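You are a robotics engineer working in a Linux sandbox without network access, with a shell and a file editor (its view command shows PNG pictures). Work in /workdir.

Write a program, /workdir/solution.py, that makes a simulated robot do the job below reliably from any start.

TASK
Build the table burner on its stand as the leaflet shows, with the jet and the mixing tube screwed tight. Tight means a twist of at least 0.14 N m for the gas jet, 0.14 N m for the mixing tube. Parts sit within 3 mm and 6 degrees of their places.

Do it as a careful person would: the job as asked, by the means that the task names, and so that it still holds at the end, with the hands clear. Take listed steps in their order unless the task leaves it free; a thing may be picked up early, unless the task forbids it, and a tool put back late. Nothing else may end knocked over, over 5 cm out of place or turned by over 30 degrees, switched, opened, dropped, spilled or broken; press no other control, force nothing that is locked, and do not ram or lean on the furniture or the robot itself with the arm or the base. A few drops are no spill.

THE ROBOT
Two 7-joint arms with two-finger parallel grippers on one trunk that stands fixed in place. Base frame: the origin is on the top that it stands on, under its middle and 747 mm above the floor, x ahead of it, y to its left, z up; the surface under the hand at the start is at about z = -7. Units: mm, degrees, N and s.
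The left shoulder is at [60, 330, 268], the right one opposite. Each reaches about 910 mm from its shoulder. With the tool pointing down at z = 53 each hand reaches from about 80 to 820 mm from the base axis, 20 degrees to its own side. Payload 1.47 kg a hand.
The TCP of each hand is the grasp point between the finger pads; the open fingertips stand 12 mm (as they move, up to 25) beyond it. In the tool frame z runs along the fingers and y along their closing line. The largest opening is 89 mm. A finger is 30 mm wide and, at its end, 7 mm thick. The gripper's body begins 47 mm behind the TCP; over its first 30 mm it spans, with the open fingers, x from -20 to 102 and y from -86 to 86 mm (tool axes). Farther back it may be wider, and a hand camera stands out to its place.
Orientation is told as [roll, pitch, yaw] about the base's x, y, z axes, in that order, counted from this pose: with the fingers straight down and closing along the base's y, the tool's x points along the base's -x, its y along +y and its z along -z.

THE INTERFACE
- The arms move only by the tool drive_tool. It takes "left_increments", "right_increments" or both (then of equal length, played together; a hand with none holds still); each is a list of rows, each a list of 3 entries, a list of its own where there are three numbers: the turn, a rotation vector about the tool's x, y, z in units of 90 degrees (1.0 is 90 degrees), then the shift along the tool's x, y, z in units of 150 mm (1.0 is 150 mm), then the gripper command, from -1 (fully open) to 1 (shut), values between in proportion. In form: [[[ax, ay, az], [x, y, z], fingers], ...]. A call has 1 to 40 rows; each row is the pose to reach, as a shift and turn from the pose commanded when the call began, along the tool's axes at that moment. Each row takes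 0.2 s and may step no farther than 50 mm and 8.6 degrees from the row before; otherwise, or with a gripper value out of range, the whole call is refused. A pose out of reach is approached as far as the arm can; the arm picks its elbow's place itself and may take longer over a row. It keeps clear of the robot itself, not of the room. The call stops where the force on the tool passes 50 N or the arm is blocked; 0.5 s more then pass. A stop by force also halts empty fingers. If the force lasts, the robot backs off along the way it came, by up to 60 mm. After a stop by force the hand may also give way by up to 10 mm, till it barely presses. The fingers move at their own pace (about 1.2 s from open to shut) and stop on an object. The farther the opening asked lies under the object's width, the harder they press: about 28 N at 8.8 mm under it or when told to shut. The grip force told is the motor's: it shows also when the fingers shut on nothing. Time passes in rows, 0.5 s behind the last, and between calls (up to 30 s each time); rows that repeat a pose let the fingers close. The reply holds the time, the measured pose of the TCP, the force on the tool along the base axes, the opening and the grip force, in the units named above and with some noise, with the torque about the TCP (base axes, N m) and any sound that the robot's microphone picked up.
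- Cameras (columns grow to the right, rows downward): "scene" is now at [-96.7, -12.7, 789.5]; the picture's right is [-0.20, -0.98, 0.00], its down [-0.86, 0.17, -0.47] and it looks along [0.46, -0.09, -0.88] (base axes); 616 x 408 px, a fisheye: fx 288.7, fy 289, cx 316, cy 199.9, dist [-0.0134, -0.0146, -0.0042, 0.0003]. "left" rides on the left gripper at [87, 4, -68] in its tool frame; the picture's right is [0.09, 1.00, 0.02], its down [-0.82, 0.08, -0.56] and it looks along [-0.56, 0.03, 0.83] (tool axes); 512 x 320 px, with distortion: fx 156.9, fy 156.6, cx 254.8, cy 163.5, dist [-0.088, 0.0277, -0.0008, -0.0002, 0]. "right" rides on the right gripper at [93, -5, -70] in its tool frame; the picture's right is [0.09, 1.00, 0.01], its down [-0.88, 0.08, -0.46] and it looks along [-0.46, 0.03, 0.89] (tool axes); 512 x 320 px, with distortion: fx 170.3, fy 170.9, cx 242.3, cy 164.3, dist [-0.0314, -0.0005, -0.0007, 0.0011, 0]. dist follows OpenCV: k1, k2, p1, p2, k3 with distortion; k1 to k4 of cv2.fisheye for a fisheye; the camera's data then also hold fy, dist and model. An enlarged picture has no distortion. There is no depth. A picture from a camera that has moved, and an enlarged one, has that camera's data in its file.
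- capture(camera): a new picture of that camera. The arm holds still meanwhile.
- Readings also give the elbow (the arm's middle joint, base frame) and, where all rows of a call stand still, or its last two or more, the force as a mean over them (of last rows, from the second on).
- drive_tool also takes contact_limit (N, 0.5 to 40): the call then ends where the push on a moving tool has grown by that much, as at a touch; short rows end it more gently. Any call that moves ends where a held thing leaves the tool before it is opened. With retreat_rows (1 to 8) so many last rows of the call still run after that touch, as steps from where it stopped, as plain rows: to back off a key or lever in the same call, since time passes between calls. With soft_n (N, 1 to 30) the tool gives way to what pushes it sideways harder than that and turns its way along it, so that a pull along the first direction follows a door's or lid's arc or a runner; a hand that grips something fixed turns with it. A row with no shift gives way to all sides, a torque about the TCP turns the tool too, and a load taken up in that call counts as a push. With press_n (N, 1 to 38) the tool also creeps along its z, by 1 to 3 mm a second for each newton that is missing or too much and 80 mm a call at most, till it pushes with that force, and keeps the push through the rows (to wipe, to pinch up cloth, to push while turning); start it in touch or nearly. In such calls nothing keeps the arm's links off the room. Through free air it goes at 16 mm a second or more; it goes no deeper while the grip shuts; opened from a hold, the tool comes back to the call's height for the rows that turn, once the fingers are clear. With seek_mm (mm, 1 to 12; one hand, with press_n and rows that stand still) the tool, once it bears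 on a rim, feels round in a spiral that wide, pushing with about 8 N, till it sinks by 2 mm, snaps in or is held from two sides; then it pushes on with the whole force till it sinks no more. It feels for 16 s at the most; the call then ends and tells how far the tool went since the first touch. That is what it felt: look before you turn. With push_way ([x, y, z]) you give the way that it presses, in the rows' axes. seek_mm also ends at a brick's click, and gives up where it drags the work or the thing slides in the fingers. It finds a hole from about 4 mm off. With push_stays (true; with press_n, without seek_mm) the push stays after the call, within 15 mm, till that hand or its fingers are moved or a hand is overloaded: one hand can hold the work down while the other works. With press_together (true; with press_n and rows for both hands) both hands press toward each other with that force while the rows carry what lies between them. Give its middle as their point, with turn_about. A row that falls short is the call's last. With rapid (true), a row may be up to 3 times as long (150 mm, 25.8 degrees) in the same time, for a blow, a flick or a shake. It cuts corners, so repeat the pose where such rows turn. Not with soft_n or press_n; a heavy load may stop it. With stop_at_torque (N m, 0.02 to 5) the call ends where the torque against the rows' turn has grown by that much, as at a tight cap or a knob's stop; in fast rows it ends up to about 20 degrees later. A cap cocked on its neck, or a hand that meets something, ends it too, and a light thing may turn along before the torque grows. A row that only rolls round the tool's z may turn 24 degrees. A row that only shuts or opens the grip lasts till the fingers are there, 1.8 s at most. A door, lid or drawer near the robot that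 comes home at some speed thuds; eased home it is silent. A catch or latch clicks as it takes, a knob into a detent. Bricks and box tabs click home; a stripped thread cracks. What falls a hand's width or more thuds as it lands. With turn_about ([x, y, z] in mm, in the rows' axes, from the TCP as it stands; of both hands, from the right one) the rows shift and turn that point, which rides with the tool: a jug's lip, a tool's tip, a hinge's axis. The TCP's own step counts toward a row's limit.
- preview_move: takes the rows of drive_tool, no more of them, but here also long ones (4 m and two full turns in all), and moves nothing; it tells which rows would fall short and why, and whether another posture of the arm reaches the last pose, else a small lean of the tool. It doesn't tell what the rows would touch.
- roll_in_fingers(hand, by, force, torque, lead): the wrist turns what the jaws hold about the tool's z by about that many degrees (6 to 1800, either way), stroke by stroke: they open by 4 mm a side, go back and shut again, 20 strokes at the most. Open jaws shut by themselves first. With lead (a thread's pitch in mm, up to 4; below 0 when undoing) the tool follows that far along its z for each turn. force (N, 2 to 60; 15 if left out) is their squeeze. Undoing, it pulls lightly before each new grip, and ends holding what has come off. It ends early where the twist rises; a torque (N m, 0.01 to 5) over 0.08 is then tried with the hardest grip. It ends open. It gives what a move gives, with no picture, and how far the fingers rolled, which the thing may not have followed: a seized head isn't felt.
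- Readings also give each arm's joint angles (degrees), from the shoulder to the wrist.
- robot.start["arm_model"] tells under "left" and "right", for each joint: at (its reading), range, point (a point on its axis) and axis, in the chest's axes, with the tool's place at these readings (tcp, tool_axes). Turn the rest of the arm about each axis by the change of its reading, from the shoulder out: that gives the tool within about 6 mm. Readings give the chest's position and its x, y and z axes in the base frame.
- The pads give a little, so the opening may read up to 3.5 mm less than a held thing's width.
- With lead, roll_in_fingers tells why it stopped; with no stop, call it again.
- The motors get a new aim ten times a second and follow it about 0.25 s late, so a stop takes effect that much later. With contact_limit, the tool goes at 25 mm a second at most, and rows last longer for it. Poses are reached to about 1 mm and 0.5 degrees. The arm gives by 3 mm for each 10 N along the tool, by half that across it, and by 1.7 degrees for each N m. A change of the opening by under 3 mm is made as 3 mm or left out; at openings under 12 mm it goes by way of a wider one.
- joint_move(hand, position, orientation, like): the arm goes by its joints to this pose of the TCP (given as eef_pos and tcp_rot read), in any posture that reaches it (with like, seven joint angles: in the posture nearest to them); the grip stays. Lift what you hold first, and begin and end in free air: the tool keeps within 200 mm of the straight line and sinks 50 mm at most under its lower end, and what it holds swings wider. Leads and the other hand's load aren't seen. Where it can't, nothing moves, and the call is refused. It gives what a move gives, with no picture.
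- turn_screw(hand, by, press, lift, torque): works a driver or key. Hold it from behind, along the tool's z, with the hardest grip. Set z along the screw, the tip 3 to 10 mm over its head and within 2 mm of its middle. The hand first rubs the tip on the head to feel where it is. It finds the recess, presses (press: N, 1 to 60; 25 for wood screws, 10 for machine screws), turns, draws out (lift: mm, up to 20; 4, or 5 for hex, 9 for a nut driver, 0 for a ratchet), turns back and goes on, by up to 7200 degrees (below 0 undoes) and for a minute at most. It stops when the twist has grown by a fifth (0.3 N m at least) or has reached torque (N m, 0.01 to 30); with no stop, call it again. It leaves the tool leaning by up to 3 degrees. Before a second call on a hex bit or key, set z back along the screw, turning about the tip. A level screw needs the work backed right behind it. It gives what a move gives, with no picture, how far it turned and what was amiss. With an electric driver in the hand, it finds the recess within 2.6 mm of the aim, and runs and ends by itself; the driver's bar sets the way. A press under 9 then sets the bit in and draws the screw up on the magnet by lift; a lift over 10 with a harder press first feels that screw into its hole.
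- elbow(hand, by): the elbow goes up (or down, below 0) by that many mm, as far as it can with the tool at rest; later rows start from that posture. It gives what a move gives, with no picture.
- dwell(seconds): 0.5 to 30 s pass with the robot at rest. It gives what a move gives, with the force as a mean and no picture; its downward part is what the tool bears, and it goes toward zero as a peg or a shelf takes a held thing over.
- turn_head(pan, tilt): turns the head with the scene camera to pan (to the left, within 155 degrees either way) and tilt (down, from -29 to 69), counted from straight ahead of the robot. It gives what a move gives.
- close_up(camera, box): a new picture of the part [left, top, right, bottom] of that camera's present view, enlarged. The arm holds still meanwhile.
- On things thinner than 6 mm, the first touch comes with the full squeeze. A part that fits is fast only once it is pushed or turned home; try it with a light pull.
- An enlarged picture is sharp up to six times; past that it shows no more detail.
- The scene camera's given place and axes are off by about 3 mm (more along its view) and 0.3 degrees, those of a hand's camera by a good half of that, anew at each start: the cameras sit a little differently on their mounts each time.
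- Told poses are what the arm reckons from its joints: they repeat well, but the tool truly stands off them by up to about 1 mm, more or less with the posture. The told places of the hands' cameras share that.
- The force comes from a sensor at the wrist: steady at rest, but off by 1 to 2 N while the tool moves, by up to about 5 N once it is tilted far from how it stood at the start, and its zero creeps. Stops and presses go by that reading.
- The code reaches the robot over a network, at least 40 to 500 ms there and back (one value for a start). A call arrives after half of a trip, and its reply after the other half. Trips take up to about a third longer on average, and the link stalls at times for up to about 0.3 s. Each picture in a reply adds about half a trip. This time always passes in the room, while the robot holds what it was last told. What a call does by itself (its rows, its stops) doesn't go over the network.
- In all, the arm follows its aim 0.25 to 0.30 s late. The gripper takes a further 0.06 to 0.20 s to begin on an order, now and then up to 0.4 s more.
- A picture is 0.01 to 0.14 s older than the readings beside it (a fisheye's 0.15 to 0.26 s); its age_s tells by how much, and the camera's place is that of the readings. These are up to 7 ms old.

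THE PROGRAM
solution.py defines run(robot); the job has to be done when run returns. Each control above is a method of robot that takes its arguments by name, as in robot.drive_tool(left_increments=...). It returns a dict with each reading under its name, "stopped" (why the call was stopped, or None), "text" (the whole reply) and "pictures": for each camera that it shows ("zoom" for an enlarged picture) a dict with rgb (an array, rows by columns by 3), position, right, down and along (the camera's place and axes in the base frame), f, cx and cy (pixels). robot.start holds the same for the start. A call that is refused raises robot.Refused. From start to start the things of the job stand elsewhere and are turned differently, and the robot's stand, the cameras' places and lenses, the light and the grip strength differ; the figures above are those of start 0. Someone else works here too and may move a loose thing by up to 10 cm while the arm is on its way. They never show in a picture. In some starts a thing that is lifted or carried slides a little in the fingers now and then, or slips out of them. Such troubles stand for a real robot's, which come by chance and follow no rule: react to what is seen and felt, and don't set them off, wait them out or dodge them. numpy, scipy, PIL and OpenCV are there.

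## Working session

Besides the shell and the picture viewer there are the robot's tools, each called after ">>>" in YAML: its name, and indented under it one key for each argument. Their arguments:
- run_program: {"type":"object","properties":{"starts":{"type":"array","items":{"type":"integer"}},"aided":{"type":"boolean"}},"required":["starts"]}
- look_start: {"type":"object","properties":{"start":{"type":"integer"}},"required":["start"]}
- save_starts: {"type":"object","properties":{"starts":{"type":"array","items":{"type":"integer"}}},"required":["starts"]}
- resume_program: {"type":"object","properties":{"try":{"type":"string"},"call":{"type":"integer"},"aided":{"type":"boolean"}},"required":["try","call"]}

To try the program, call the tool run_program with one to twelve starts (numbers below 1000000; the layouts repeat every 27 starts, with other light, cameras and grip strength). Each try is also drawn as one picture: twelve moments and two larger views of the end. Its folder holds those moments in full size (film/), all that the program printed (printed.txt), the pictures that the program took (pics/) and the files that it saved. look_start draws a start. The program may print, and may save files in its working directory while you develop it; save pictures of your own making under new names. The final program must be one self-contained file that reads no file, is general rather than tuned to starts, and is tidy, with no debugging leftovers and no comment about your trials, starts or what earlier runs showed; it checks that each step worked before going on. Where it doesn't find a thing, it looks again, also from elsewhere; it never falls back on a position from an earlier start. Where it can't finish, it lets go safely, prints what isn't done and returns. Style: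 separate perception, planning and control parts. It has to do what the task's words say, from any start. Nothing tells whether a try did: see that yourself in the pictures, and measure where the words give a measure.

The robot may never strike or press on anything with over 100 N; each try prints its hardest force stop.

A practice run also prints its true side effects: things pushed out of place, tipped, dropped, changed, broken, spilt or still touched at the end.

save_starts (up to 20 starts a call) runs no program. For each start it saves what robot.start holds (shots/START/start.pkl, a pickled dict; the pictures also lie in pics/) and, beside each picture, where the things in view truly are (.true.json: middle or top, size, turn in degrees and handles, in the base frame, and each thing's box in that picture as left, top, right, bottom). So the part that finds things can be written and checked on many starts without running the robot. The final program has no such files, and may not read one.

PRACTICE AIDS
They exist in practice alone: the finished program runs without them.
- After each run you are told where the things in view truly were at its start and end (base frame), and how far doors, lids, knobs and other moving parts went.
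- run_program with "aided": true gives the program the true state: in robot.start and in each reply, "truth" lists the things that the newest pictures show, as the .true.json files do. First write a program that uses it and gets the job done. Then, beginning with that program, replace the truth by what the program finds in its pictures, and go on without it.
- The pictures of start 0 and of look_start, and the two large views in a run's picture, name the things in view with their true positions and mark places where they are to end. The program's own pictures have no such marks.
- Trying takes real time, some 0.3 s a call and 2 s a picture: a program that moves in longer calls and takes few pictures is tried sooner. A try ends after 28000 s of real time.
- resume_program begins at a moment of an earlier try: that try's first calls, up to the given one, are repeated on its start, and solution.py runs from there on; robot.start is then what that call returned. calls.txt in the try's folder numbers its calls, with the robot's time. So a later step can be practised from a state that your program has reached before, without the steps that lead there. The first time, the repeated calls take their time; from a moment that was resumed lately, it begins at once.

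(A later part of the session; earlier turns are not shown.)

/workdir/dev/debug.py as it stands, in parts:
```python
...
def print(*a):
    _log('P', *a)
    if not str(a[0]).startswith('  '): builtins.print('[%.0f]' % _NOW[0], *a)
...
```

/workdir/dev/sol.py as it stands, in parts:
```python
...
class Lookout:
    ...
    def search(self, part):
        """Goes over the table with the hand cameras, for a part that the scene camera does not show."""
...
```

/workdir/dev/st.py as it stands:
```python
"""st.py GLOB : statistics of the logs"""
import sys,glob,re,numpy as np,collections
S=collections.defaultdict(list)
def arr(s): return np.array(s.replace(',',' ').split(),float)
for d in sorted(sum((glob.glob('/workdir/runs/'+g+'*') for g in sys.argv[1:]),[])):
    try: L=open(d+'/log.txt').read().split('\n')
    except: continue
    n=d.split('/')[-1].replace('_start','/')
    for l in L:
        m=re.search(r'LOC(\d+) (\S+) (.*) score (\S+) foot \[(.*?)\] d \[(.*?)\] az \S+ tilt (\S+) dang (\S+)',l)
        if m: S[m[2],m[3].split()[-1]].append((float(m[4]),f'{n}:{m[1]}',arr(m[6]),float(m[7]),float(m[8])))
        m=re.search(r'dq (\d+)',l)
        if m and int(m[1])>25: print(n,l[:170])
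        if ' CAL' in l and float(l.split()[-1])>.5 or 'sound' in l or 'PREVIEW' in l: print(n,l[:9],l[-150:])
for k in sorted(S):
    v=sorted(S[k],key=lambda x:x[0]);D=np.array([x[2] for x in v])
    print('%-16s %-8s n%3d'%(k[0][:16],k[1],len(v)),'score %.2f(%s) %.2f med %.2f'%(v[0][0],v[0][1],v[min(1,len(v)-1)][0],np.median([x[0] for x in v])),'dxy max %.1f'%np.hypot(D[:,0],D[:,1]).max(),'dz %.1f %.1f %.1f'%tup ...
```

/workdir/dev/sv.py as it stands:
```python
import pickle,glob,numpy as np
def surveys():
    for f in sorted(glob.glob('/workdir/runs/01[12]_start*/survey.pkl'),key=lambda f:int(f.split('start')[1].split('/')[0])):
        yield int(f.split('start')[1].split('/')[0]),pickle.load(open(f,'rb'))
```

```bash
cd /workdir/runs; grep -B14 -A28 "left the tool" 018_start66/log.txt | cut -c1-200 | head -70; ls 018_start66 018_start66/film
```

```text
[ 102]  GRASPS gas jet 208 0.4s right cost 1.8 w 25.1 slant 0 lean 0 camup 0.0 fit True [ 0.    0.   28.27]
[ 106]   . joint r  [489.6, -164.5, 390.9] [-6.2, 9.5, 96.9] F [-0.2, -0.1, 0.2] w 88.8 0.0 q [ 46  -5 -18  97 -13  86 111] dq 2
[ 108]   . joint r  [347.7, 212.8, 106.1] [0.0, -0.1, 150.0] F [-0.3, -0.2, 0.2] w 88.8 0.0 q [62 35  0 89  0 56 92] dq 0
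[ 109]  LOC10 inspect gas jet score 0.86 foot [347.84 213.57   5.11] d [ 0.58  0.11 -0.11] az -174 tilt 0.2 dang 0.1
[ 109]  ANY 0.86 [347.83 213.57   5.1 ] az -176 tilt 0.2
[ 113]   . drive r  [347.0, 214.4, 65.0] [0.0, -0.1, 150.0] F [-0.4, -0.1, 0.2] w 37.2 0.2 
[ 113]  LOC11 inspect gas jet score 0.85 foot [347.61 213.38   4.74] d [-0.19 -0.2  -0.38] az -59 tilt 0.1 dang 0.1
[ 113]  ANY 0.84 [347.61 213.38   4.73] az -57 tilt 0.1
[ 116]   . drive r {'contact_limit': 4} [347.8, 213.3, 32.6] [-0.2, 0.3, 150.0] F [-0.4, 0.0, 0.5] w 37.2 0.1 
[ 118]   . drive r  [347.9, 213.4, 32.9] [-0.2, 0.3, 150.0] F [-0.5, 0.0, 0.6] w 24.8 21.9 
[ 118]   T mixing tube [304.0, 369.0, 16.0] tilt 99
[ 120]   . drive r  [348.2, 213.1, 82.9] [-0.2, 0.3, 150.0] F [-0.3, -0.4, -0.2] w 24.8 22.0 
[ 120]   T gas jet [348.0, 213.0, 66.0] tilt 0
[ 120]   T mixing tube [305.0, 370.0, 16.0] tilt 98
[ 121]   . joint r  [340.9, 64.4, 105.9] [-0.5, 0.3, 149.8] F [1.2, -1.5, -0.5] w 17.9 0.0 q [ 56  12  -1 124   0  44  85] dq 17 stopped (right hand): the held thing left the tool
[ 121]   T gas jet [460.0, 69.0, 7.0] tilt 141
[ 121] P Setback: the right arm was stopped: stopped (right hand): the held thing left the tool; the commanded pose is now the measured one.
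[ 123]   T gas jet [475.0, 65.0, 6.0] tilt 136
[ 126]   . drive r  [340.5, 67.3, 105.7] [-0.6, 0.1, 150.1] F [-0.3, -0.1, 0.2] w 37.2 0.1 
[ 128]   . drive r  [340.0, 67.1, 155.7] [-0.6, 0.2, 150.1] F [-0.2, -0.3, 0.2] w 37.2 0.0 
[ 131]   . joint r  [324.3, -486.5, 321.3] [1.8, -1.2, 98.7] F [-0.4, -0.1, 0.4] w 37.2 0.1 q [ 35 -50 -42 128 -30  95  85] dq 0
[ 131]  FIND mixing tube [321.63 344.83  20.44] az 124 tilt 97.5 0.43 5.0s
[ 131]  FIND gas jet [666.2  145.77   7.08] az 100 tilt 87.0 0.40 2.0s
[ 140]   . joint r  [341.1, -31.9, 156.7] [0.0, 0.2, 150.0] F [-0.2, -0.3, 0.3] w 37.2 0.0 q [ 46  -6   1 136   0  50  77] dq 1
[ 141]  LOC12 review_burner burner stand score 0.74 foot [314.66 -16.51  -4.79] d [ 0.17 -0.05 -0.  ] az -59 tilt 0.1 dang 0.1
[ 141]  LOC13 inspect_seat gas jet score 0.55 foot [313.87 -16.35  25.83] d [ -0.28  -0.02 -11.93] az -20 tilt 3.1 dang 3.1
[ 144]   . joint r  [324.2, -486.4, 321.8] [1.5, -1.4, 106.3] F [-0.4, -0.3, 0.1] w 37.2 0.1 q [ 38 -52 -43 128 -32  96  79] dq 3
[ 144]  FIND gas jet [671.54 146.65   7.08] az 100 tilt 87.1 0.38 2.0s
[ 144]  GRASPS gas jet 0 0.2s None
[ 144] P Setback: neither arm can get at the gas jet.
[ 152]   . joint l  [329.1, 11.8, 155.0] [0.1, 0.2, -120.0] F [0.1, -0.5, -0.3] w 88.8 0.0 q [ 49  -4   0 135   0  50 110] dq 0
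[ 153]  LOC14 review_burner burner stand score 0.77 foot [314.59 -16.21  -4.78] d [-0.03  0.29  0.01] az -18 tilt 0.1 dang 0.1
[ 153]  LOC15 inspect_seat gas jet score 0.59 foot [315.33 -15.05  29.2 ] d [ 1.24  1.83 -8.58] az 53 tilt 4.7 dang 4.7
[ 156]   . joint l  [323.3, 487.4, 321.6] [-1.8, -0.3, -73.1] F [0.2, -0.5, -0.4] w 88.8 0.0 q [ 30 -47 -40 129 -27  93 107] dq 5
[ 156]  FIND gas jet [676.84 147.59   7.16] az 100 tilt 87.2 0.37 2.0s
[ 156]  GRASPS gas jet 0 0.2s None
[ 156] P Setback: neither arm can get at the gas jet.
[ 162]  FIND gas jet [666.18 145.79   7.1 ] az 100 tilt 87.0 0.40 2.0s
[ 166]   . joint l  [341.4, 0.4, 153.9] [-0.3, 0.2, -150.0] F [0.2, -0.4, -0.2] w 88.8 0.0 q [ 52  -1  -2 131   0  50  80] dq 3
[ 167]  LOC16 review_burner burner stand score 0.77 foot [314.67 -16.47  -4.71] d [ 0.1  -0.26  0.08] az -19 tilt 0.1 dang 0.1
[ 167]  LOC17 inspect_seat gas jet score 0.53 foot [316.72 -15.62  30.15] d [ 2.63  0.96 -7.62] az 11 tilt 3.4 dang 3.4
[ 170]   . joint l  [323.1, 487.6, 320.9] [-1.9, -1.1, -103.3] F [0.2, -0.2, -0.4] w 88.8 0.0 q [ 37 -51 -43 128 -31  96  81] dq 2
[ 170]  FIND gas jet [650.9  143.35   7.11] az 100 tilt 87.1 0.35 1.9s
[ 170]  GRASPS gas jet 0 0.2s None
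[ 170] P Setback: neither arm can get at the gas jet.
018_start66:
calls.txt
film
film.png
log.txt
pics
printed.txt
rec.pkl
solution.py

018_start66/film:
00_0s.png
01_37s.png
02_50s.png
03_69s.png
04_102s.png
05_116s.png
06_131s.png
07_148s.png
08_170s.png
09_204s.png
10_227s.png
11_250s.png
```

View /workdir/runs/018_start66/film.png

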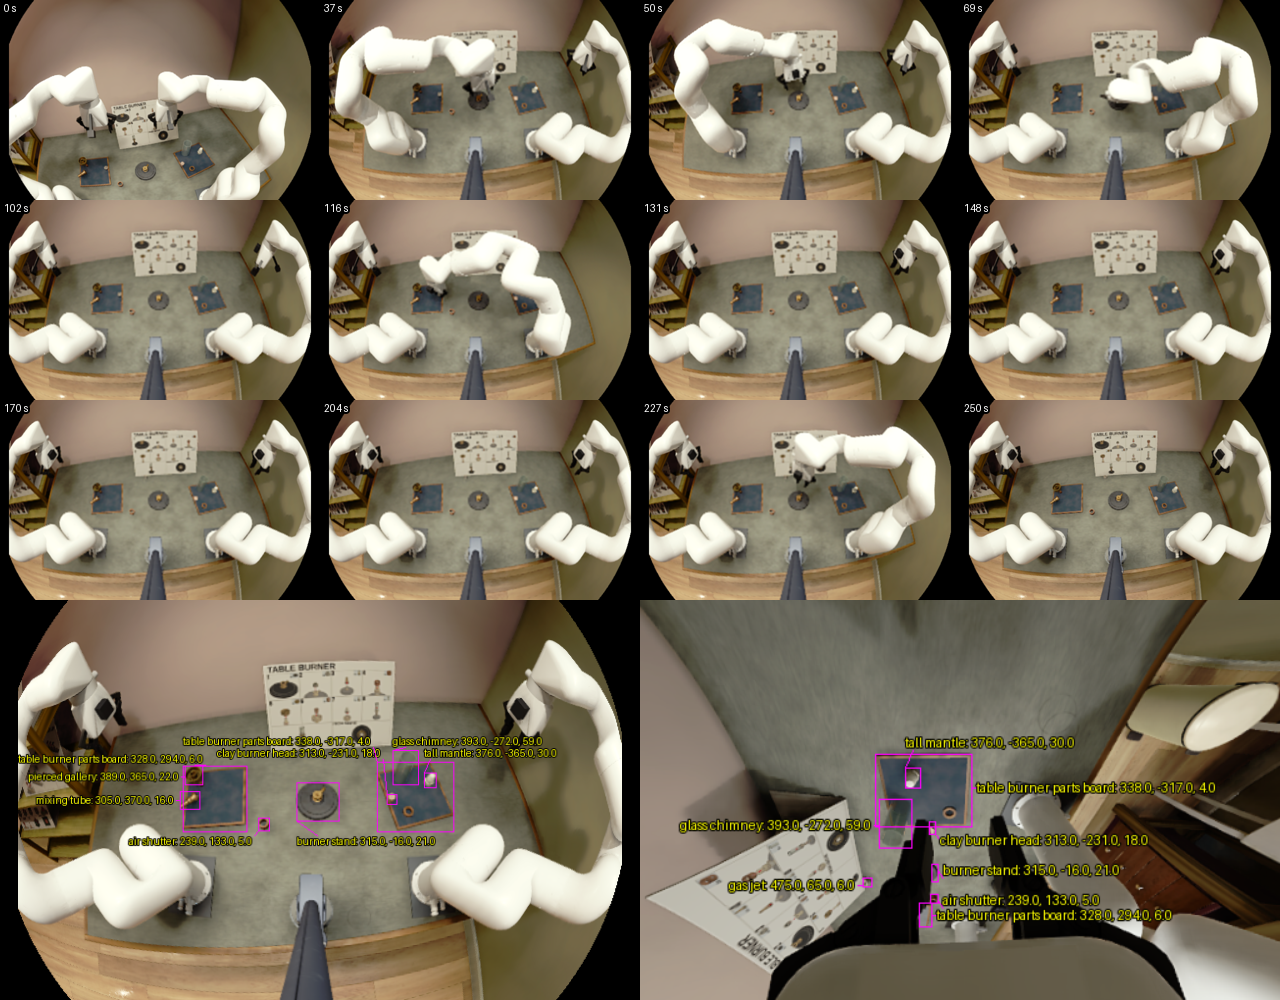

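```bash
cd /workdir/runs/018_start66; ls pics | head -80 | tr '\n' ' '; grep -n "close_up" calls.txt | head -40 | cut -c1-120
```

```text
000_left.json 000_left.png 000_right.json 000_right.png 000_scene.json 000_scene.png 002_scene.json 002_scene.png 005_zoom.json 005_zoom.png 006_zoom.json 006_zoom.png 007_zoom.json 007_zoom.png 011_zoom.json 011_zoom.png 015_zoom.json 015_zoom.png 018_zoom.json 018_zoom.png 022_zoom.json 022_zoom.png 026_zoom.json 026_zoom.png 031_zoom.json 031_zoom.png 034_zoom.json 034_zoom.png 038_zoom.json 038_zoom.png 041_zoom.json 041_zoom.png 045_zoom.json 045_zoom.png 048_zoom.json 048_zoom.png 049_zoom.json 049_zoom.png 050_zoom.json 050_zoom.png 056_zoom.json 056_zoom.png 058_zoom.json 058_zoom.png 071_zoom.json 071_zoom.png 072_zoom.json 072_zoom.png 073_zoom.json 073_zoom.png 077_zoom.json 077_zoom.png 078_zoom.json 078_zoom.png 080_zoom.json 080_zoom.png 081_zoom.json 081_zoom.png 082_zoom.json 082_zoom.png 086_zoom.json 086_zoom.png 087_zoom.json 087_zoom.png 088_zoom.json 088_zoom.png 091_zoom.json 091_zoom.png 092_zoom.json 092_zoom.png 094_zoom.json 094_zoom.png 095_zoom.json 095_zoom.png 096_zoom.json 096_zoom.png 100_zoom.json 100_zoom.png 101_zoom.json 101_zoom.png 5:5 4.5 s close_up
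6:6 4.6 s close_up
7:7 4.7 s close_up
10:10 38.3 s close_up
13:13 43.0 s close_up
16:16 47.6 s close_up
19:19 51.1 s close_up
22:22 55.1 s close_up
26:26 61.0 s close_up
29:29 65.7 s close_up
32:32 70.3 s close_up
35:35 73.7 s close_up
38:38 77.7 s close_up
40:40 102.2 s close_up
41:41 102.5 s close_up
42:42 102.6 s close_up
47:47 109.6 s close_up
49:49 112.8 s close_up
59:59 130.8 s close_up
60:60 130.9 s close_up
61:61 131.1 s close_up
64:64 141.4 s close_up
65:65 141.6 s close_up
67:67 143.6 s close_up
68:68 143.7 s close_up
69:69 143.8 s close_up
72:72 149.7 s close_up
73:73 149.9 s close_up
74:74 150.0 s close_up
77:77 153.5 s close_up
78:78 153.7 s close_up
80:80 155.6 s close_up
81:81 155.7 s close_up
82:82 155.9 s close_up
85:85 161.8 s close_up
86:86 161.9 s close_up
87:87 162.0 s close_up
90:90 167.4 s close_up
91:91 167.6 s close_up
93:93 169.9 s close_up
```

View /workdir/runs/018_start66/pics/081_zoom.png

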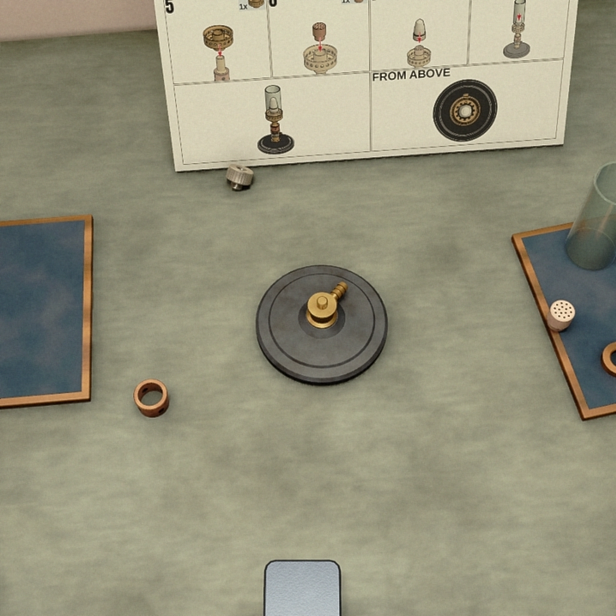

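```bash
cd /workdir/runs; cat > /workdir/dev/sl.py <<'E'
import re,sys,glob,numpy as np
for d in sorted(glob.glob('/workdir/runs/%s_*'%sys.argv[1])):
    L=open(d+'/log.txt').read().split('\n'); n=0; out=[]
    g=''
    for i,l in enumerate(L):
        if 'GRASPS' in l: g=l
        m=re.search(r'inspect_grip (.*) score (\S+) foot .* d \[(.*?)\].*dang (\S+)',l)
        if m:
            n+=1
            dd=np.array(m[3].split(),float)
            if np.linalg.norm(dd)>1.8 or float(m[4])>4: out.append('   %s slide %s %s d %s dang %s'%(l[:6],m[1],m[2],dd,m[4]))
        if 'left the tool' in l and ' P ' not in l: out.append('   %s SLIP %s | %s'%(l[:6],l[9:45],g[14:]))
    sq=[float(x) for x in re.findall(r' w \S+ (\d\d\.\d)','\n'.join(L))]
    print(d[-7:],'inspections',n,'squeeze',np.percentile(sq,[10,50,90])); print('\n'.join(out))
E
python3 /workdir/dev/sl.py 018
```

```text
start55 inspections 21 squeeze [21.62 26.9  27.4 ]
   [ 229] slide mixing tube 0.59 d [-0.06 -0.74 -1.78] dang 1.3
   [ 584] slide tall mantle 0.58 d [-2.57  1.   -2.27] dang 4.8
   [ 586] slide tall mantle 0.59 d [ 1.55 -0.8   0.46] dang 4.2
start57 inspections 17 squeeze [16.4  16.95 18.4 ]
   [ 319] SLIP . joint r  [297.1, -58.2, 178.3] [-0 |  mixing tube 188 0.4s right cost 1.4 w 22.2 slant 0 lean 0 camup 0.0 fit True [ 0.    0.   39.08]
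   [ 668] slide clay burner head 0.60 d [-0.04 -0.85 -2.17] dang 1.1
   [ 736] slide tall mantle 0.63 d [-2.03 -2.11 -1.72] dang 4.5
start58 inspections 30 squeeze [26.9 27.4 27.8]
   [  90] SLIP . drive r  [198.2, 101.7, 72.9] [-0. |  gas jet 194 0.4s right cost 2.4 w 25.2 slant 0 lean 0 camup -0.0 fit True [ 0.    0.   28.28]
   [ 122] SLIP . drive r  [195.9, 100.5, 68.7] [0.1 |  gas jet 192 0.3s right cost 2.5 w 25.2 slant 0 lean 0 camup -0.0 fit True [ 0.    0.   28.28]
   [ 308] SLIP . joint l  [435.1, 146.3, 147.6] [-0 |  mixing tube 96 0.2s left cost 1.1 w 21.3 slant 0 lean 0 camup 0.0 fit True [ 0.    0.   38.55]
   [ 939] SLIP . drive l  [464.6, 406.1, 83.9] [-0. |  mixing tube 73 5.3s left cost 7.8 w 21.3 slant 98 lean 0 camup 0.0 fit False [-28.6    0.    17.94]
   [ 990] SLIP . joint l  [462.8, 410.6, 75.3] [0.0 |  mixing tube 76 6.1s left cost 7.9 w 15.5 slant 98 lean 0 camup 0.0 fit False [54.05  0.   14.43]
   [1292] SLIP . drive l  [465.6, 388.2, 83.1] [0.1 |  mixing tube 73 6.3s left cost 7.7 w 21.3 slant 98 lean 0 camup -0.0 fit False [-28.6    0.    17.94]
   [1458] SLIP . drive l  [464.5, 403.5, 83.2] [0.1 |  mixing tube 72 5.9s left cost 7.8 w 21.3 slant 98 lean 0 camup -0.0 fit False [-28.6    0.    17.94]
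start59 inspections 16 squeeze [19.72 22.5  27.6 ]
   [  95] SLIP . drive r  [274.5, 156.6, 89.5] [0.1 |  gas jet 212 0.4s right cost 1.8 w 27.0 slant 0 lean 0 camup -0.0 fit True [ 0.    0.   28.45]
start60 inspections 47 squeeze [21.8 22.2 24.4]
   [ 764] slide mixing tube 0.58 d [ 0.27 -1.19 -1.39] dang 1.3
   [1278] slide mixing tube 0.55 d [ 0.15 -1.55 -1.48] dang 1.4
start61 inspections 47 squeeze [19.5 20.2 20.8]

start62 inspections 47 squeeze [21.1 21.6 22.1]

start63 inspections 36 squeeze [16.7 18.2 18.6]
   [ 674] slide mixing tube 0.49 d [-0.52  2.24 -3.09] dang 3.8
   [1019] SLIP . drive r  [499.7, -338.6, 71.2] [0. |  mixing tube 48 4.2s right cost 8.1 w 16.2 slant 98 lean 0 camup -0.0 fit False [-56.09   0.    14.09]
   [1133] SLIP . drive r  [500.3, -338.2, 71.4] [0. |  mixing tube 53 5.4s right cost 7.9 w 16.2 slant 98 lean 0 camup -0.0 fit False [-56.09   0.    14.09]
   [1214] slide mixing tube 0.55 d [-1.77  0.69 -0.83] dang 1.2
   [1474] SLIP . drive r  [499.8, -340.0, 72.1] [0. |  mixing tube 57 5.7s right cost 7.9 w 16.2 slant 98 lean 0 camup -0.0 fit False [-56.09   0.    14.09]
   [1547] SLIP . drive r  [520.1, -398.7, 71.6] [-0 |  mixing tube 83 6.4s right cost 8.0 w 16.2 slant 98 lean 0 camup -0.0 fit False [-56.09   0.    14.09]
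start64 inspections 47 squeeze [17.3 27.5 28.2]
   [ 272] slide mixing tube 0.55 d [-1.55 -0.2  -0.94] dang 0.2
start65 inspections 16 squeeze [16.9 21.7 22.3]
   [ 522] slide tall mantle 0.63 d [-1.74 -1.17 -0.87] dang 4.5
start66 inspections 0 squeeze [21.91 21.95 21.99]
   [ 121] SLIP . joint r  [340.9, 64.4, 105.9] [-0. |  gas jet 208 0.4s right cost 1.8 w 25.1 slant 0 lean 0 camup 0.0 fit True [ 0.    0.   28.27]
start67 inspections 56 squeeze [16.   16.4  16.84]
   [ 328] SLIP . joint l  [541.4, 373.4, 72.0] [0.0 |  mixing tube 27 5.4s left cost 9.4 w 21.0 slant 97 lean 15 camup -0.0 fit False [-28.28   0.    18.45]
   [ 701] slide clay burner head 0.71 d [ 0.43 -0.39 -1.43] dang 8.2
```

```bash
cd /workdir/runs; for s in 57 58 67; do echo == $s; grep -B3 -A7 "joint.*left the tool" 018_start$s/log.txt | grep -v "P Setback" | cut -c1-170; done
```

```text
== 57
[ 315]   . drive r  [208.4, -14.9, 38.1] [-0.3, 0.0, 170.4] F [0.4, -0.1, 0.3] w 22.0 16.6 
[ 317]   . drive r  [208.5, -14.4, 88.2] [-0.3, 0.0, 170.4] F [0.2, -0.1, -1.2] w 22.0 16.5 
[ 317]   T mixing tube [210.0, -15.0, 81.0] tilt 0
[ 319]   . joint r  [297.1, -58.2, 178.3] [-0.3, 0.1, 150.1] F [0.4, -0.2, -0.1] w 14.8 0.1 q [ 46 -18   3 144   1  54  78] dq 1 heard: thud | stopped (right hand): the h
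[ 319]   T mixing tube [368.0, 49.0, 13.0] tilt 93
[ 321]   T mixing tube [367.0, 46.0, 11.0] tilt 98
[ 325]   . drive r  [297.1, -58.2, 178.2] [-0.3, 0.1, 150.1] F [0.3, -0.4, 0.0] w 33.6 0.1 
[ 327]   . drive r  [296.9, -57.9, 228.6] [-0.3, 0.1, 150.1] F [0.5, -0.5, 0.2] w 34.0 0.0 
[ 329]   . joint r  [323.5, -487.3, 321.3] [1.6, -1.5, 105.7] F [0.4, -0.3, 0.0] w 34.0 0.1 q [ 38 -52 -43 128 -31  96  79] dq 2
[ 329]  FIND mixing tube [380.26  74.41  14.49] az -117 tilt 95.7 0.45 4.6s
== 58
[ 305]   . drive l  [449.8, 285.5, 38.4] [0.0, 0.2, 50.0] F [-0.2, -0.1, 0.0] w 21.2 27.2 
[ 307]   . drive l  [449.8, 285.7, 89.1] [0.0, 0.2, 50.0] F [-0.3, 0.0, -1.3] w 21.2 27.1 
[ 307]   T mixing tube [450.0, 286.0, 81.0] tilt 0
[ 308]   . joint l  [435.1, 146.3, 147.6] [-0.8, -0.2, 39.0] F [-2.5, -7.4, 2.6] w 14.5 0.1 q [  15   -4   11  136    1   47 -116] dq 20 stopped (left hand): the held thi
[ 308]   T mixing tube [389.0, 229.0, 12.0] tilt 98
[ 311]   . drive l  [437.2, 156.9, 144.1] [-0.3, -0.2, 40.3] F [0.0, -0.1, -0.5] w 33.7 0.1 
[ 313]   . drive l  [437.0, 157.3, 194.7] [-0.4, -0.2, 40.3] F [-0.3, 0.0, -0.5] w 33.7 0.0 
[ 316]   . joint l  [324.2, 486.5, 321.8] [1.0, 1.7, 60.5] F [-0.3, -0.1, -0.5] w 33.7 0.0 q [  34  -50  -42  128  -29   94 -117] dq 1
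[ 316]  FIND mixing tube [421.41 237.68  17.11] az -166 tilt 100.0 0.51 6.6s
[ 326]   . joint r  [290.8, -48.9, 173.1] [0.3, 0.0, -149.9] F [-0.4, 0.4, 0.4] w 38.1 0.1 q [ 49 -16   1 143   0  53  20] dq 1
--
[ 986]   T mixing tube [452.0, 226.0, 11.0] tilt 98
[ 988]   . drive l  [461.5, 248.0, 79.8] [0.0, 0.0, 66.9] F [-0.2, 0.2, -1.5] w 15.1 27.9 
[ 988]   T mixing tube [452.0, 226.0, 61.0] tilt 97
[ 990]   . joint l  [462.8, 410.6, 75.3] [0.0, 0.5, 99.3] F [0.0, -0.1, -0.4] w 8.0 0.1 q [-11   4   0 140   1  35 -93] dq 1 stopped (left hand): the held thing left the 
[ 990]   T mixing tube [463.0, 460.0, 12.0] tilt 97
[ 991]   T mixing tube [463.0, 460.0, 12.0] tilt 98
[ 993]   . drive l  [462.9, 410.5, 75.3] [0.0, 0.6, 99.4] F [-0.1, -0.1, -0.4] w 28.1 0.0 
[ 995]   . drive l  [462.4, 410.5, 126.1] [0.0, 0.6, 99.4] F [-0.2, -0.3, -0.6] w 28.1 0.0 
[ 998]   . joint l  [323.9, 486.7, 321.1] [1.5, 1.1, 84.1] F [-0.1, -0.1, -0.9] w 28.1 0.1 q [ 33 -49 -41 128 -29  94 -94] dq 2
[ 998]  FIND mixing tube [468.3  433.16  15.09] az 91 tilt 96.4 0.38 4.4s
== 67
[ 323]   T mixing tube [369.0, 428.0, 6.0] tilt 98
[ 325]   . drive l  [369.8, 433.0, 77.5] [-14.9, -0.8, -0.1] F [-1.0, -0.9, -0.5] w 20.3 16.8 
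[ 325]   T mixing tube [368.0, 427.0, 56.0] tilt 98
[ 328]   . joint l  [541.4, 373.4, 72.0] [0.0, -1.2, -80.1] F [-0.7, -0.2, 0.2] w 14.3 0.0 q [ -6  16   1 125   2  39  93] dq 1 stopped (left hand): the held thing left t
[ 328]   T mixing tube [607.0, 461.0, 6.0] tilt 98
[ 330]   T mixing tube [568.0, 588.0, 6.0] tilt 98
[ 332]   . drive l  [541.2, 373.7, 72.0] [0.0, -1.2, -80.0] F [-0.8, -0.3, 0.2] w 33.3 0.1 
[ 332]   T mixing tube [542.0, 593.0, 6.0] tilt 98
[ 334]   . drive l  [540.7, 374.6, 122.2] [0.0, -1.2, -80.0] F [-0.6, -0.6, 0.2] w 33.3 0.1 
[ 338]   . joint l  [324.0, 487.1, 321.1] [-1.8, -0.9, -89.9] F [-0.2, -0.7, -0.1] w 33.3 0.0 q [ 32 -48 -41 128 -28  94  91] dq 3
```

```bash
cd /workdir/runs; for s in 55 57 65; do echo == $s; grep -B12 -A14 "does not sit right" 018_start$s/log.txt | grep -v "joint" | cut -c1-190; done
```

```text
== 55
[ 405]  HOLES 0.47 az 79 tilt 90.0
[ 405]  INHAND [-0.94 -0.01 35.5 ] [  0.88   0.13 -57.29]
[ 405]  LOC36 inspect_mouth mixing tube score 0.72 foot [ 287.05 -107.53   55.74] d [-0.51 -0.8   0.47] az -172 tilt 0.2 dang 0.2
[ 407]   . drive r  [287.6, -108.2, 160.6] [0.0, 0.8, -158.7] F [0.2, -0.4, -0.1] w 30.3 27.2 
[ 407]   T air shutter [287.0, -108.0, 135.0] tilt 1
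[ 415]   . drive r {'contact_limit': 3} [287.6, -107.0, 102.6] [0.1, 0.8, -158.7] F [0.2, -0.5, 0.7] w 30.3 27.4  stopped in row 37 (right hand): TOUCH; the commanded pose now lies on the ro
[ 415]   T air shutter [287.0, -107.0, 77.0] tilt 0
[ 416]   . drive r  [287.6, -107.0, 102.5] [0.1, 0.8, -158.7] F [0.1, -0.5, 0.3] w 42.5 0.0 
[ 418]   . drive r  [286.1, -107.6, 172.7] [0.0, 0.9, -158.7] F [-0.1, -0.4, 0.4] w 42.5 0.1 
[ 418]  LOC37 inspect_seat air shutter score 0.82 foot [ 288.93 -106.94   69.33] d [ 1.11 -0.14  2.68] az 172 tilt 2.0 dang 2.0
[ 418]  HOLES 0.73 az 67 tilt 89.5
[ 418]  HOLES 0.62 az -23 tilt 88.1
[ 418] P Setback: the air shutter does not sit right.
[ 424]   . drive r  [285.7, -107.5, 222.9] [0.0, 0.9, -158.7] F [-0.2, -0.4, 0.2] w 42.5 0.0 
[ 430]  LOC38 review_burner burner stand score 0.74 foot [ 287.33 -107.52   -3.68] d [-0.16 -0.83 -0.  ] az -116 tilt 0.1 dang 0.1
[ 430]  LOC39 inspect_seat air shutter score 0.85 foot [ 289.73 -106.25   70.2 ] d [2.06 1.25 3.56] az -176 tilt 1.8 dang 1.8
[ 430]  HOLES 0.72 az 67 tilt 89.2
[ 430]  HOLES 0.70 az -21 tilt 88.3
[ 430]  LOC40 inspect_seat mixing tube score 0.70 foot [ 287.3  -107.62   54.85] d [-0.36 -0.25 -0.42] az -154 tilt 0.6 dang 0.6
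[ 430]  HOLES 0.31 az 35 tilt 89.4
[ 430]  HOLES 0.17 az 81 tilt 89.6
[ 433]  FIND air shutter [413.71 134.    22.5 ] az -91 tilt 92.6 0.28 1.3s
[ 433]  GRASPS air shutter 207 0.4s left cost 3.4 w 30.4 slant 0 lean 2 camup -0.0 fit True [ 0.    0.   34.99]
== 57
[ 674]   T clay burner head [373.0, -128.0, 166.0] tilt 1
[ 674]  LOC61 inspect_grip clay burner head score 0.71 foot [ 372.94 -127.83  154.  ] d [-0.13  0.8   0.71] az 126 tilt 0.6 dang 0.7
[ 674]  INHAND [ 0.34  0.18 39.2 ] [ -0.67  -0.54 -57.29]
[ 674]  LOC62 inspect_mouth pierced gallery score 0.67 foot [ 372.69 -127.92  104.46] d [ 0.04  0.02 -0.34] az -98 tilt 0.5 dang 0.5
[ 677]   . drive r  [372.5, -128.5, 184.2] [-0.1, -0.6, -100.0] F [-0.1, -0.2, 0.0] w 21.7 16.4 
[ 677]   T clay burner head [372.0, -129.0, 158.0] tilt 0
[ 681]   . drive r {'contact_limit': 3} [373.1, -127.8, 170.2] [-0.6, -0.6, -100.0] F [-0.4, -0.6, 0.7] w 21.7 16.5  stopped in row 17 (right hand): TOUCH; the commanded pose now lies on the
[ 681]   T clay burner head [372.0, -128.0, 144.0] tilt 1
[ 683]   . drive r  [373.1, -127.8, 170.2] [-0.6, -0.6, -100.0] F [-0.2, -0.5, 0.4] w 33.6 0.0 
[ 683]   T clay burner head [373.0, -128.0, 144.0] tilt 0
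[ 685]   . drive r  [373.1, -127.7, 220.3] [-0.6, -0.6, -100.0] F [-0.1, 0.0, -0.1] w 33.6 0.0 
[ 685]  LOC63 inspect_seat clay burner head score 0.80 foot [ 372.43 -125.52  133.58] d [0.01 2.04 2.55] az -69 tilt 2.5 dang 2.5
[ 685] P Setback: the clay burner head does not sit right.
[ 692]   . drive r  [374.1, -127.1, 270.2] [-0.6, -0.6, -100.0] F [-0.2, -0.3, 0.0] w 33.6 0.0 
[ 694]  FIND clay burner head [ 372.43 -125.52  133.58] az -69 tilt 2.5 0.40 1.6s
[ 702]  LOC64 review_burner burner stand score 0.71 foot [ 372.16 -127.64   -1.12] d [-0.45  0.41 -0.06] az -74 tilt 0.1 dang 0.1
[ 702]  LOC65 inspect_seat clay burner head score 0.75 foot [ 372.57 -126.67  132.46] d [0.45 0.81 1.45] az -74 tilt 0.7 dang 0.7
[ 706]  GRASPS tall mantle 9 1.6s right cost 7.4 w 30.2 slant 12 lean 12 camup -0.2 fit True [ 8.62  0.   28.3 ]
[ 716]  LOC66 inspect tall mantle score 0.82 foot [ 278.72 -440.95   10.18] d [ 0.93 -0.84  1.24] az 179 tilt 0.2 dang 0.3
[ 716]  ANY 0.82 [ 278.72 -440.95   10.18] az 179 tilt 0.2
[ 720]   . drive r  [288.7, -443.9, 100.5] [0.0, -11.9, 165.1] F [-0.2, -0.4, 0.0] w 42.8 0.1 
[ 720]  LOC67 inspect tall mantle score 0.82 foot [ 278.87 -441.1    10.23] d [ 0.22 -0.13  0.05] az 158 tilt 0.1 dang 0.1
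[ 720]  ANY 0.82 [ 278.87 -441.09   10.22] az 162 tilt 0.1
== 65
[ 573]   . drive r {'contact_limit': 3} [306.9, 83.4, 218.6] [1.2, 0.6, -170.0] F [-0.2, 0.6, 1.5] w 52.4 22.3  stopped in row 28 (right hand): TOUCH; the commanded pose now lies on the row'
[ 573]   T pierced gallery [307.0, 82.0, 123.0] tilt 1
[ 573]   T clay burner head [308.0, 83.0, 145.0] tilt 1
[ 573]   T tall mantle [307.0, 83.0, 177.0] tilt 1
[ 573]   T glass chimney [308.0, 83.0, 182.0] tilt 1
[ 574]   . drive r  [306.9, 83.5, 218.6] [1.2, 0.6, -169.9] F [0.2, 0.8, 0.9] w 64.7 0.1 
[ 574]   T pierced gallery [307.0, 82.0, 123.0] tilt 0
[ 574]   T clay burner head [308.0, 83.0, 145.0] tilt 0
[ 574]   T tall mantle [307.0, 83.0, 177.0] tilt 0
[ 574]   T glass chimney [308.0, 83.0, 181.0] tilt 0
[ 577]   . drive r  [306.0, 84.3, 308.3] [1.2, 0.6, -169.9] F [-0.4, 0.7, 1.1] w 64.7 0.1 
[ 577]  LOC67 inspect_seat glass chimney score 0.66 foot [308.17  82.61 120.11] d [-1.15  0.15 -4.18] az -156 tilt 1.1 dang 1.1
[ 577] P Setback: the glass chimney does not sit right.
[ 583]  FIND glass chimney [308.17  82.61 120.11] az -156 tilt 1.1 0.38 12.3s
[ 600]  LOC68 review_burner burner stand score 0.83 foot [306.54  82.01  -7.62] d [-1.67  0.04 -0.38] az 20 tilt 0.2 dang 0.2
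[ 600]  LOC69 inspect_seat glass chimney score 0.71 foot [307.94  83.82 121.88] d [ 1.47  1.34 -2.41] az -82 tilt 0.5 dang 0.5
[ 603] P The burner is built.
```

```bash
cd /workdir/dev; cat t5.py; cat base.py | head -60; cat util.py | head -40; head -c 1500 o0.txt
```

```text
from sol import *
from sv import surveys
import time,pickle,sys
np.set_printoptions(precision=0,suppress=True,linewidth=200)
GT=pickle.load(open('gt.pkl','rb'))
def setup(n,s):
    v=View(stitch(s['z4']));T={t['name']:t for t in s['truth']}
    b=Bench();b.scale=T['burner stand']['size'][0]/124;b.table=T['burner stand']['foot_top_z'][0]
    L=T['table burner leaflet'];b.leaflet=Slab(Frame(np.r_[L['centre'][:2],b.table],turn_about(UP,L['yaw']+90)),L['size'][1],L['size'][0])
    b.boards=[Slab(Frame(np.r_[B['centre'][:2],b.table],turn_about(UP,B['yaw'])),200*b.scale,200*b.scale) for B in [x for x in s['truth'] if 'board' in x['name']][-2:]]
    off=np.r_[(GT[n,STAND.name][0]-T['burner stand']['centre'])[:2],0]
    S=Survey(v,b)
    for part in (STAND,)+BUILD_ORDER:
        t=T[part.name];a=GT[n,part.name][1];a=direction(math.degrees(math.atan2(a[1],a[0])),t['tilt']);so=b.solid(part);c=np.array(t['centre'],float)
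        lvl=c[2]-so.depth_under_middle(a)-b.table
        if abs(lvl)<2: c[2]-=lvl
        elif abs(lvl-10*b.scale)<2: c[2]-=lvl-10*b.scale
        b.poses[part]=so.centred(c,a);S.account_for(part,Frame.along(*GT[n,part.name]))
    for part in (RING,PEG): b.poses[part]=max(S.sightings(part,[0]),key=lambda x:x.score).pose.shifted(-off)
    st=s['start'];ch={sd:Chain(st['arm_model'][sd],Frame(np.array(st['chest position']))) for sd in SIDES}
    q={sd:np.array(s[sd][sd+'_joint angles']) for sd in SIDES}
    return b,Planner(b,ch,q.get),q
if __name__=='__main__':
  for n,s in itertools.islice(surveys(),int(sys.argv[1]),None,2):
    b,P,q=setup(n,s);line=[]
    for part in BUILD_ORDER:
        t0=time.time();m=next(iter(P.grasps(part)),None);t1=time.time()
        if m is None: print(n,part.name,'NONE',round(t1-t0,1));continue
        rs=[]
        if 1:
            try: r=len(P.route(m.side,m.posture,hand_balls(89,12)))
            except Setback: r='X'
        old=dict(b.poses);b.built=list(BUILD_ORDER[:BUILD_ORDER.index(part)])
        f=P.fittings(m.side,m.grip) if m.grip.for_fitting else P.set_downs(m.side,m.grip)
        sw=P.in_the_sweep(part) if part.threaded else []
        b.poses[part]=Frame(b.seat(part))
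        sh=f' sh{P.screw_holds(part)[0].cost:.1f}' if part.threaded else ''
        b.built.append(part)
        if sw: print(n,part.name,'SWEEP',[p.name for p in sw])
        if m.grip.for_fitting and m.cost<5.5 and r!='X' and f: line.append(f'{m.side[0]}{m.cost:.1f}/{f[0].cost:.1f}{sh}');continue
        sd=f[0]
        print(n,part.name[-7:],m.side[0],f'cost {m.cost:.1f} fit {m.grip.for_fitting:d} w {m.grip.width:.0f} slant {angle_between(m.grip.in_hand.axis,-UP):.0f} tilt {angle_between(m.goal.axis,-UP):.0f} camup {m.goal.axes[2,0]:.1f}','route',r,f'sd {sd.cost:.1f} {angle_between((sd.goal@m.grip.in_hand).axis,UP):.0f} t {t1-t0:.1f}')
    if n<4: print(n,*line)
import math, time, pickle
import numpy as np, cv2
from scipy.spatial.transform import Rotation as Rot
R0=np.array([[-1.,0,0],[0,1,0],[0,0,-1]])
def rpy2R(rpy): return Rot.from_euler('xyz',rpy,degrees=True).as_matrix()@R0
def R2rpy(R): return Rot.from_matrix(R@R0.T).as_euler('xyz',degrees=True)
def project(pic,P):
    P=np.atleast_2d(np.asarray(P,float))-np.asarray(pic['position'])
    x=P@np.asarray(pic['right']);y=P@np.asarray(pic['down']);z=P@np.asarray(pic['along'])
    a,b=x/z,y/z
    d=pic.get('dist');m=pic.get('model')
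    if d is not None and m=='fisheye':
        r=np.hypot(a,b)+1e-12;t=np.arctan(r);td=t*(1+d[0]*t**2+d[1]*t**4+d[2]*t**6+d[3]*t**8);a,b=a*td/r,b*td/r
    elif d is not None:
        r2=a*a+b*b;k=1+d[0]*r2+d[1]*r2**2+d[4]*r2**3
        a,b=a*k+2*d[2]*a*b+d[3]*(r2+2*a*a),b*k+d[2]*(r2+2*b*b)+2*d[3]*a*b
    return np.c_[pic['cx']+pic['f']*a,pic['cy']+pic.get('fy',pic['f'])*b]
class Arm:
    def __init__(s,robot,side):
        s.r=robot;s.side=side;s.g=-1;s.upd(robot.start)
    def upd(s,rep):
        s.rep=rep;s.p=np.array(rep[s.side+'_eef_pos']);s.R=rpy2R(rep[s.side+'_tcp_rot'])
    def move(s,p,R=None,g=None,step=45,astep=8,hold=0,**kw):
        R=s.R if R is None else R
        if g is not None: s.g=g
        d=s.R.T@(np.asarray(p,float)-s.p);w=Rot.from_matrix(s.R.T@R).as_rotvec(degrees=True)
        n=max(1,math.ceil(np.linalg.norm(d)/step),math.ceil(np.linalg.norm(w)/astep))
        rows=[[list(map(float,w*k/n/90)),list(map(float,d*k/n/150)),s.g] for k in range(1,n+1)]
        rows+=[rows[-1]]*hold
        rep=s.r.drive_tool(**{s.side+'_increments':rows},**kw);s.upd(rep);return rep
def cam_in_tool(robot,side):
    pic=robot.start['pictures'][side];p=np.array(robot.start[side+'_eef_pos']);R=rpy2R(robot.start[side+'_tcp_rot'])
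    return R.T@(pic['position']-p), R.T@np.c_[pic['right'],pic['down'],pic['along']], pic
def present(arm):
    t,C,pic=arm.cam
    d=dict(pic);d['position']=arm.p+arm.R@t;A=arm.R@C;d['right'],d['down'],d['along']=A.T
    return d
def zoom(robot,cam,pic,P,rad):
    c=project(pic,P)[0]
    h=rad*pic['f']/np.dot(np.array(P)-pic['position'],pic['along'])
    H,W=pic['rgb'].shape[:2]
    box=[c[0]-h,c[1]-h,c[0]+h,c[1]+h]
    box=[int(max(0,box[0])),int(max(0,box[1])),int(min(W,box[2])),int(min(H,box[3]))]
    r=robot.close_up(camera=cam,box=box)
    z=r['pictures']['zoom']

    return z
def short(r,side):
    return f"t={r['time']} p={r[side+'_eef_pos']} rot={r[side+'_tcp_rot']} F={r[side+'_ft_force']} T={r[side+'_torque']} w={r[side+'_grip_width']} gf={r[side+'_grasp_force']} stop={r['stopped']}"
def gcmd(w): return float(np.clip(1-2*w/89,-1,1))
def preview(A,poses):
    rows=[]
    for p,R in poses:
        d=A.R.T@(np.asarray(p,float)-A.p);w=Rot.from_matrix(A.R.T@R).as_rotvec(degrees=True)
        rows.append([list(map(float,w/90)),list(map(float,d/150)),A.g])
    t=time.time()
    r=A.r.preview_move(**{A.side+'_increments':rows})
    return r,time.time()-t
def ext(w): return 25.0-55+math.sqrt(55**2-(w/2-9)**2)
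def tail(r): return r['text'].split('head pan')[1].split('\n',1)[-1] if 'head pan' in r['text'] else r['text']
import json, numpy as np, cv2
from PIL import Image
def load(f):
    d=json.load(open(f.replace('.png','.json')))
    for k in ('position','right','down','along'): d[k]=np.array(d[k],float)
    d['rgb']=np.array(Image.open(f).convert('RGB'));return d
def rect(pic,o,ax,rr,z0,z1,k=10,gain=1.0):
    from base import project
    o=np.array(o,float);ax=np.array(ax,float)
    u=np.cross(ax,o-pic['position']);u/=np.linalg.norm(u)
    r=np.arange(-rr,rr,1/k);z=np.arange(z1,z0,-1/k)
    P=o+r[None,:,None]*u+z[:,None,None]*ax
    uv=project(pic,P.reshape(-1,3)).reshape(len(z),len(r),2).astype(np.float32)
    im=cv2.remap(pic['rgb'],uv[...,0],uv[...,1],cv2.INTER_CUBIC)
    im=(255*(im/255.)**(1/gain)).astype(np.uint8)
    ov=im.copy()
    for a in range(-int(rr//5)*5,int(rr),5):
        x=int((a+rr)*k);cv2.line(ov,(x,0),(x,im.shape[0]),(0,255,255),1);cv2.putText(im,str(a),(x+1,10),0,0.35,(255,255,0));cv2.putText(ov,str(a),(x+1,10),0,0.35,(255,255,0))
    for a in range(int(z0//5)*5,int(z1),5):
        y=int((z1-a)*k);cv2.line(ov,(0,y),(im.shape[1],y),(0,255,255),1);cv2.putText(im,str(a),(1,y-1),0,0.35,(255,255,0));cv2.putText(ov,str(a),(1,y-1),0,0.35,(255,255,0))
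    return cv2.addWeighted(im,0.8,ov,0.2,0)
def tile(ims,cols,out):
    h=max(i.shape[0] for i in ims);w=max(i.shape[1] for i in ims)
    W=np.zeros((h*((len(ims)+cols-1)//cols),w*cols,3),np.uint8)
    for k,i in enumerate(ims): W[k//cols*h:k//cols*h+i.shape[0],k%cols*w:k%cols*w+i.shape[1]]=i
    Image.fromarray(W).save(out)
0 ng tube r cost 8.7 fit 0 w 17 slant 43 tilt 55 camup 0.8 route X sd 1.1 0 t 1.6
0 r2.2/2.1 sh3.7 r1.3/2.3 r1.5/1.1 l5.4/2.2 l2.9/1.7 r1.1/1.2
3 ng tube l cost 8.0 fit 0 w 16 slant 78 tilt 24 camup -0.4 route 1 sd 2.7 0 t 9.5
3  mantle r cost 7.5 fit 1 w 30 slant 12 tilt 12 camup -0.2 route 1 sd 1.7 0 t 1.1
3 r3.6/2.2 sh3.8 r1.3/2.3 l1.7/1.3 r3.4/2.2 r1.1/1.2
5 ng tube l cost 8.9 fit 0 w 23 slant 31 tilt 55 camup 0.8 route 2 sd 1.2 0 t 3.8
5  mantle l cost 7.5 fit 1 w 31 slant 12 tilt 12 camup 0.2 route 2 sd 1.8 0 t 1.2
7 ng tube r cost 10.0 fit 0 w 23 slant 98 tilt 0 camup -0.0 route 2 sd 5.0 98 t 3.8
7 shutter l cost 6.4 fit 1 w 30 slant 25 tilt 25 camup -0.4 route 1 sd 2.5 0 t 1.2
9 ng tube r cost 9.7 fit 0 w 22 slant 113 tilt 12 camup -0.2 route 2 sd 5.5 98 t 7.8
11 ng tube r cost 7.7 fit 0 w 23 slant 35 tilt 55 camup 0.8 route 2 sd 1.2 0 t 5.2
42 ng tube l cost 10.0 fit 0 w 30 slant 110 tilt 12 camup -0.2 route 1 sd 4.9 98 t 5.1
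42 gallery r cost 6.0 fit 0 w 57 slant 57 tilt 12 camup 0.2 route 2 sd 1.8 0 t 0.9
45 ng tube l cost 9.8 fit 0 w 23 slant 110 tilt 12 camup -0.2 route 1 sd 5.9 98 t 5.3
47 ng tube l cost 10.8 fit 0 w 22 slant 98 tilt 15 camup 0.0 route 1 sd 4.8 98 t 4.5
50 ng tube l cost 6.8 fit 0 w 17 slant 85 tilt 24 camup -0.4 route 1 sd 2.3 0 t 1.7
52 ng tube l cost 11.2 fit 0 w 21 slant 98 tilt 15 camup -0.0 route 1 sd 5.4 98 t 4.2
```

```bash
cd /workdir/dev; cat ed.py; cp -r src src_v2; python3 st.py 018 2>&1 | tail -40
```

```text
def edit(p,*pairs):
    p='/workdir/dev/'+p
    s=open(p).read()
    for a,b in pairs:
        assert s.count(a)==1,(p,a,s.count(a))
        s=s.replace(a,b)
    open(p,'w').write(s)
def between(p,a,b,new):
    p='/workdir/dev/'+p
    s=open(p).read(); i=s.index(a); j=s.index(b,i) if b else len(s)
    open(p,'w').write(s[:i]+new+s[j:])
018/59 [  66]  C [  66]  CAL [306.08 -37.76  27.35] scale 1.0390 [-1.14  1.94  0.51] [-1.9   0.64 -0.2 ] miss 0.80
018/61 [  74]  C [  74]  CAL [270.35  43.69  16.77] scale 1.0250 [ 0.52 -1.52  0.29] [1.32 1.4  1.49] miss 0.52
018/65 [  72]  C [  72]  CAL [308.29  81.99  20.56] scale 1.0694 [-0.34  3.43  1.11] [ 0.66 -2.21  0.41] miss 0.70
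_calibrate_hands stand    n122 score 0.07(018/67:2) 0.07 med 0.73 dxy max 21.4 dz -8.6 -0.4 21.8 dang 0.7
inspect          chimney  n  9 score 0.51(018/55:76) 0.54 med 0.58 dxy max 1.6 dz -1.9 0.2 2.4 dang 0.4
inspect          gallery  n 14 score 0.74(018/55:50) 0.75 med 0.84 dxy max 1.1 dz -1.7 -0.2 2.1 dang 0.5
inspect          head     n108 score 0.67(018/67:61) 0.68 med 0.79 dxy max 2.4 dz -2.0 0.1 2.1 dang 8.0
inspect          jet      n 30 score 0.70(018/57:10) 0.78 med 0.84 dxy max 1.5 dz -0.4 0.1 1.1 dang 0.9
inspect          mantle   n  9 score 0.82(018/57:66) 0.82 med 0.85 dxy max 1.7 dz -1.9 0.1 2.8 dang 0.4
inspect          shutter  n 13 score 0.73(018/57:41) 0.75 med 0.80 dxy max 2.9 dz -1.5 0.0 2.1 dang 1.4
inspect          tube     n551 score 0.65(018/57:23) 0.65 med 0.77 dxy max 5.8 dz -6.4 0.1 9.0 dang 3.9
inspect_grip     chimney  n  8 score 0.44(018/55:80) 0.45 med 0.55 dxy max 0.9 dz -0.7 0.1 1.3 dang 0.8
inspect_grip     gallery  n 12 score 0.65(018/55:52) 0.73 med 0.77 dxy max 0.6 dz -0.4 -0.1 0.3 dang 0.4
inspect_grip     head     n 53 score 0.57(018/55:62) 0.60 med 0.69 dxy max 1.5 dz -2.2 -0.1 0.7 dang 8.2
inspect_grip     jet      n 22 score 0.74(018/58:20) 0.75 med 0.80 dxy max 1.0 dz -1.0 0.0 0.4 dang 0.8
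inspect_grip     mantle   n  9 score 0.58(018/55:69) 0.59 med 0.63 dxy max 2.9 dz -2.3 -0.2 0.5 dang 4.8
inspect_grip     shutter  n 18 score 0.68(018/55:32) 0.69 med 0.73 dxy max 1.0 dz -1.1 -0.1 0.5 dang 1.2
inspect_grip     tube     n258 score 0.49(018/62:136) 0.49 med 0.59 dxy max 2.3 dz -3.1 -0.1 1.0 dang 3.8
inspect_mouth    gallery  n 16 score 0.62(018/57:78) 0.66 med 0.74 dxy max 1.2 dz -1.0 -0.3 0.1 dang 0.6
inspect_mouth    head     n  9 score 0.70(018/55:70) 0.72 med 0.79 dxy max 2.2 dz -0.2 0.0 1.2 dang 0.3
inspect_mouth    jet      n 10 score 0.70(018/55:24) 0.76 med 0.83 dxy max 1.2 dz -0.0 0.1 1.0 dang 0.5
inspect_mouth    stand    n 22 score 0.56(018/58:23) 0.57 med 0.63 dxy max 0.7 dz -0.3 0.1 0.3 dang 0.4
inspect_mouth    tube     n 22 score 0.70(018/57:45) 0.72 med 0.80 dxy max 1.1 dz -0.7 0.1 0.9 dang 0.5
inspect_seat     chimney  n  5 score 0.53(018/55:82) 0.65 med 0.66 dxy max 2.0 dz -4.2 -1.1 -0.8 dang 1.1
inspect_seat     gallery  n 13 score 0.82(018/67:59) 0.84 med 0.88 dxy max 1.2 dz -1.3 -1.1 -0.3 dang 0.5
inspect_seat     head     n 13 score 0.73(018/55:66) 0.74 med 0.75 dxy max 6.2 dz -7.0 -6.0 2.5 dang 2.5
inspect_seat     jet      n 94 score 0.52(018/59:13) 0.53 med 0.86 dxy max 2.8 dz -11.9 0.8 5.0 dang 4.7
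inspect_seat     mantle   n  4 score 0.64(018/55:75) 0.78 med 0.81 dxy max 2.3 dz -1.4 0.3 1.1 dang 0.7
inspect_seat     shutter  n  7 score 0.82(018/55:37) 0.83 med 0.85 dxy max 2.4 dz 1.6 2.3 3.6 dang 2.2
inspect_seat     tube     n 66 score 0.19(018/57:26) 0.19 med 0.21 dxy max 9.8 dz -10.6 -6.2 4.4 dang 5.6
review_burner    stand    n 72 score 0.68(018/57:25) 0.71 med 0.75 dxy max 1.7 dz -0.8 -0.0 0.2 dang 0.2
```

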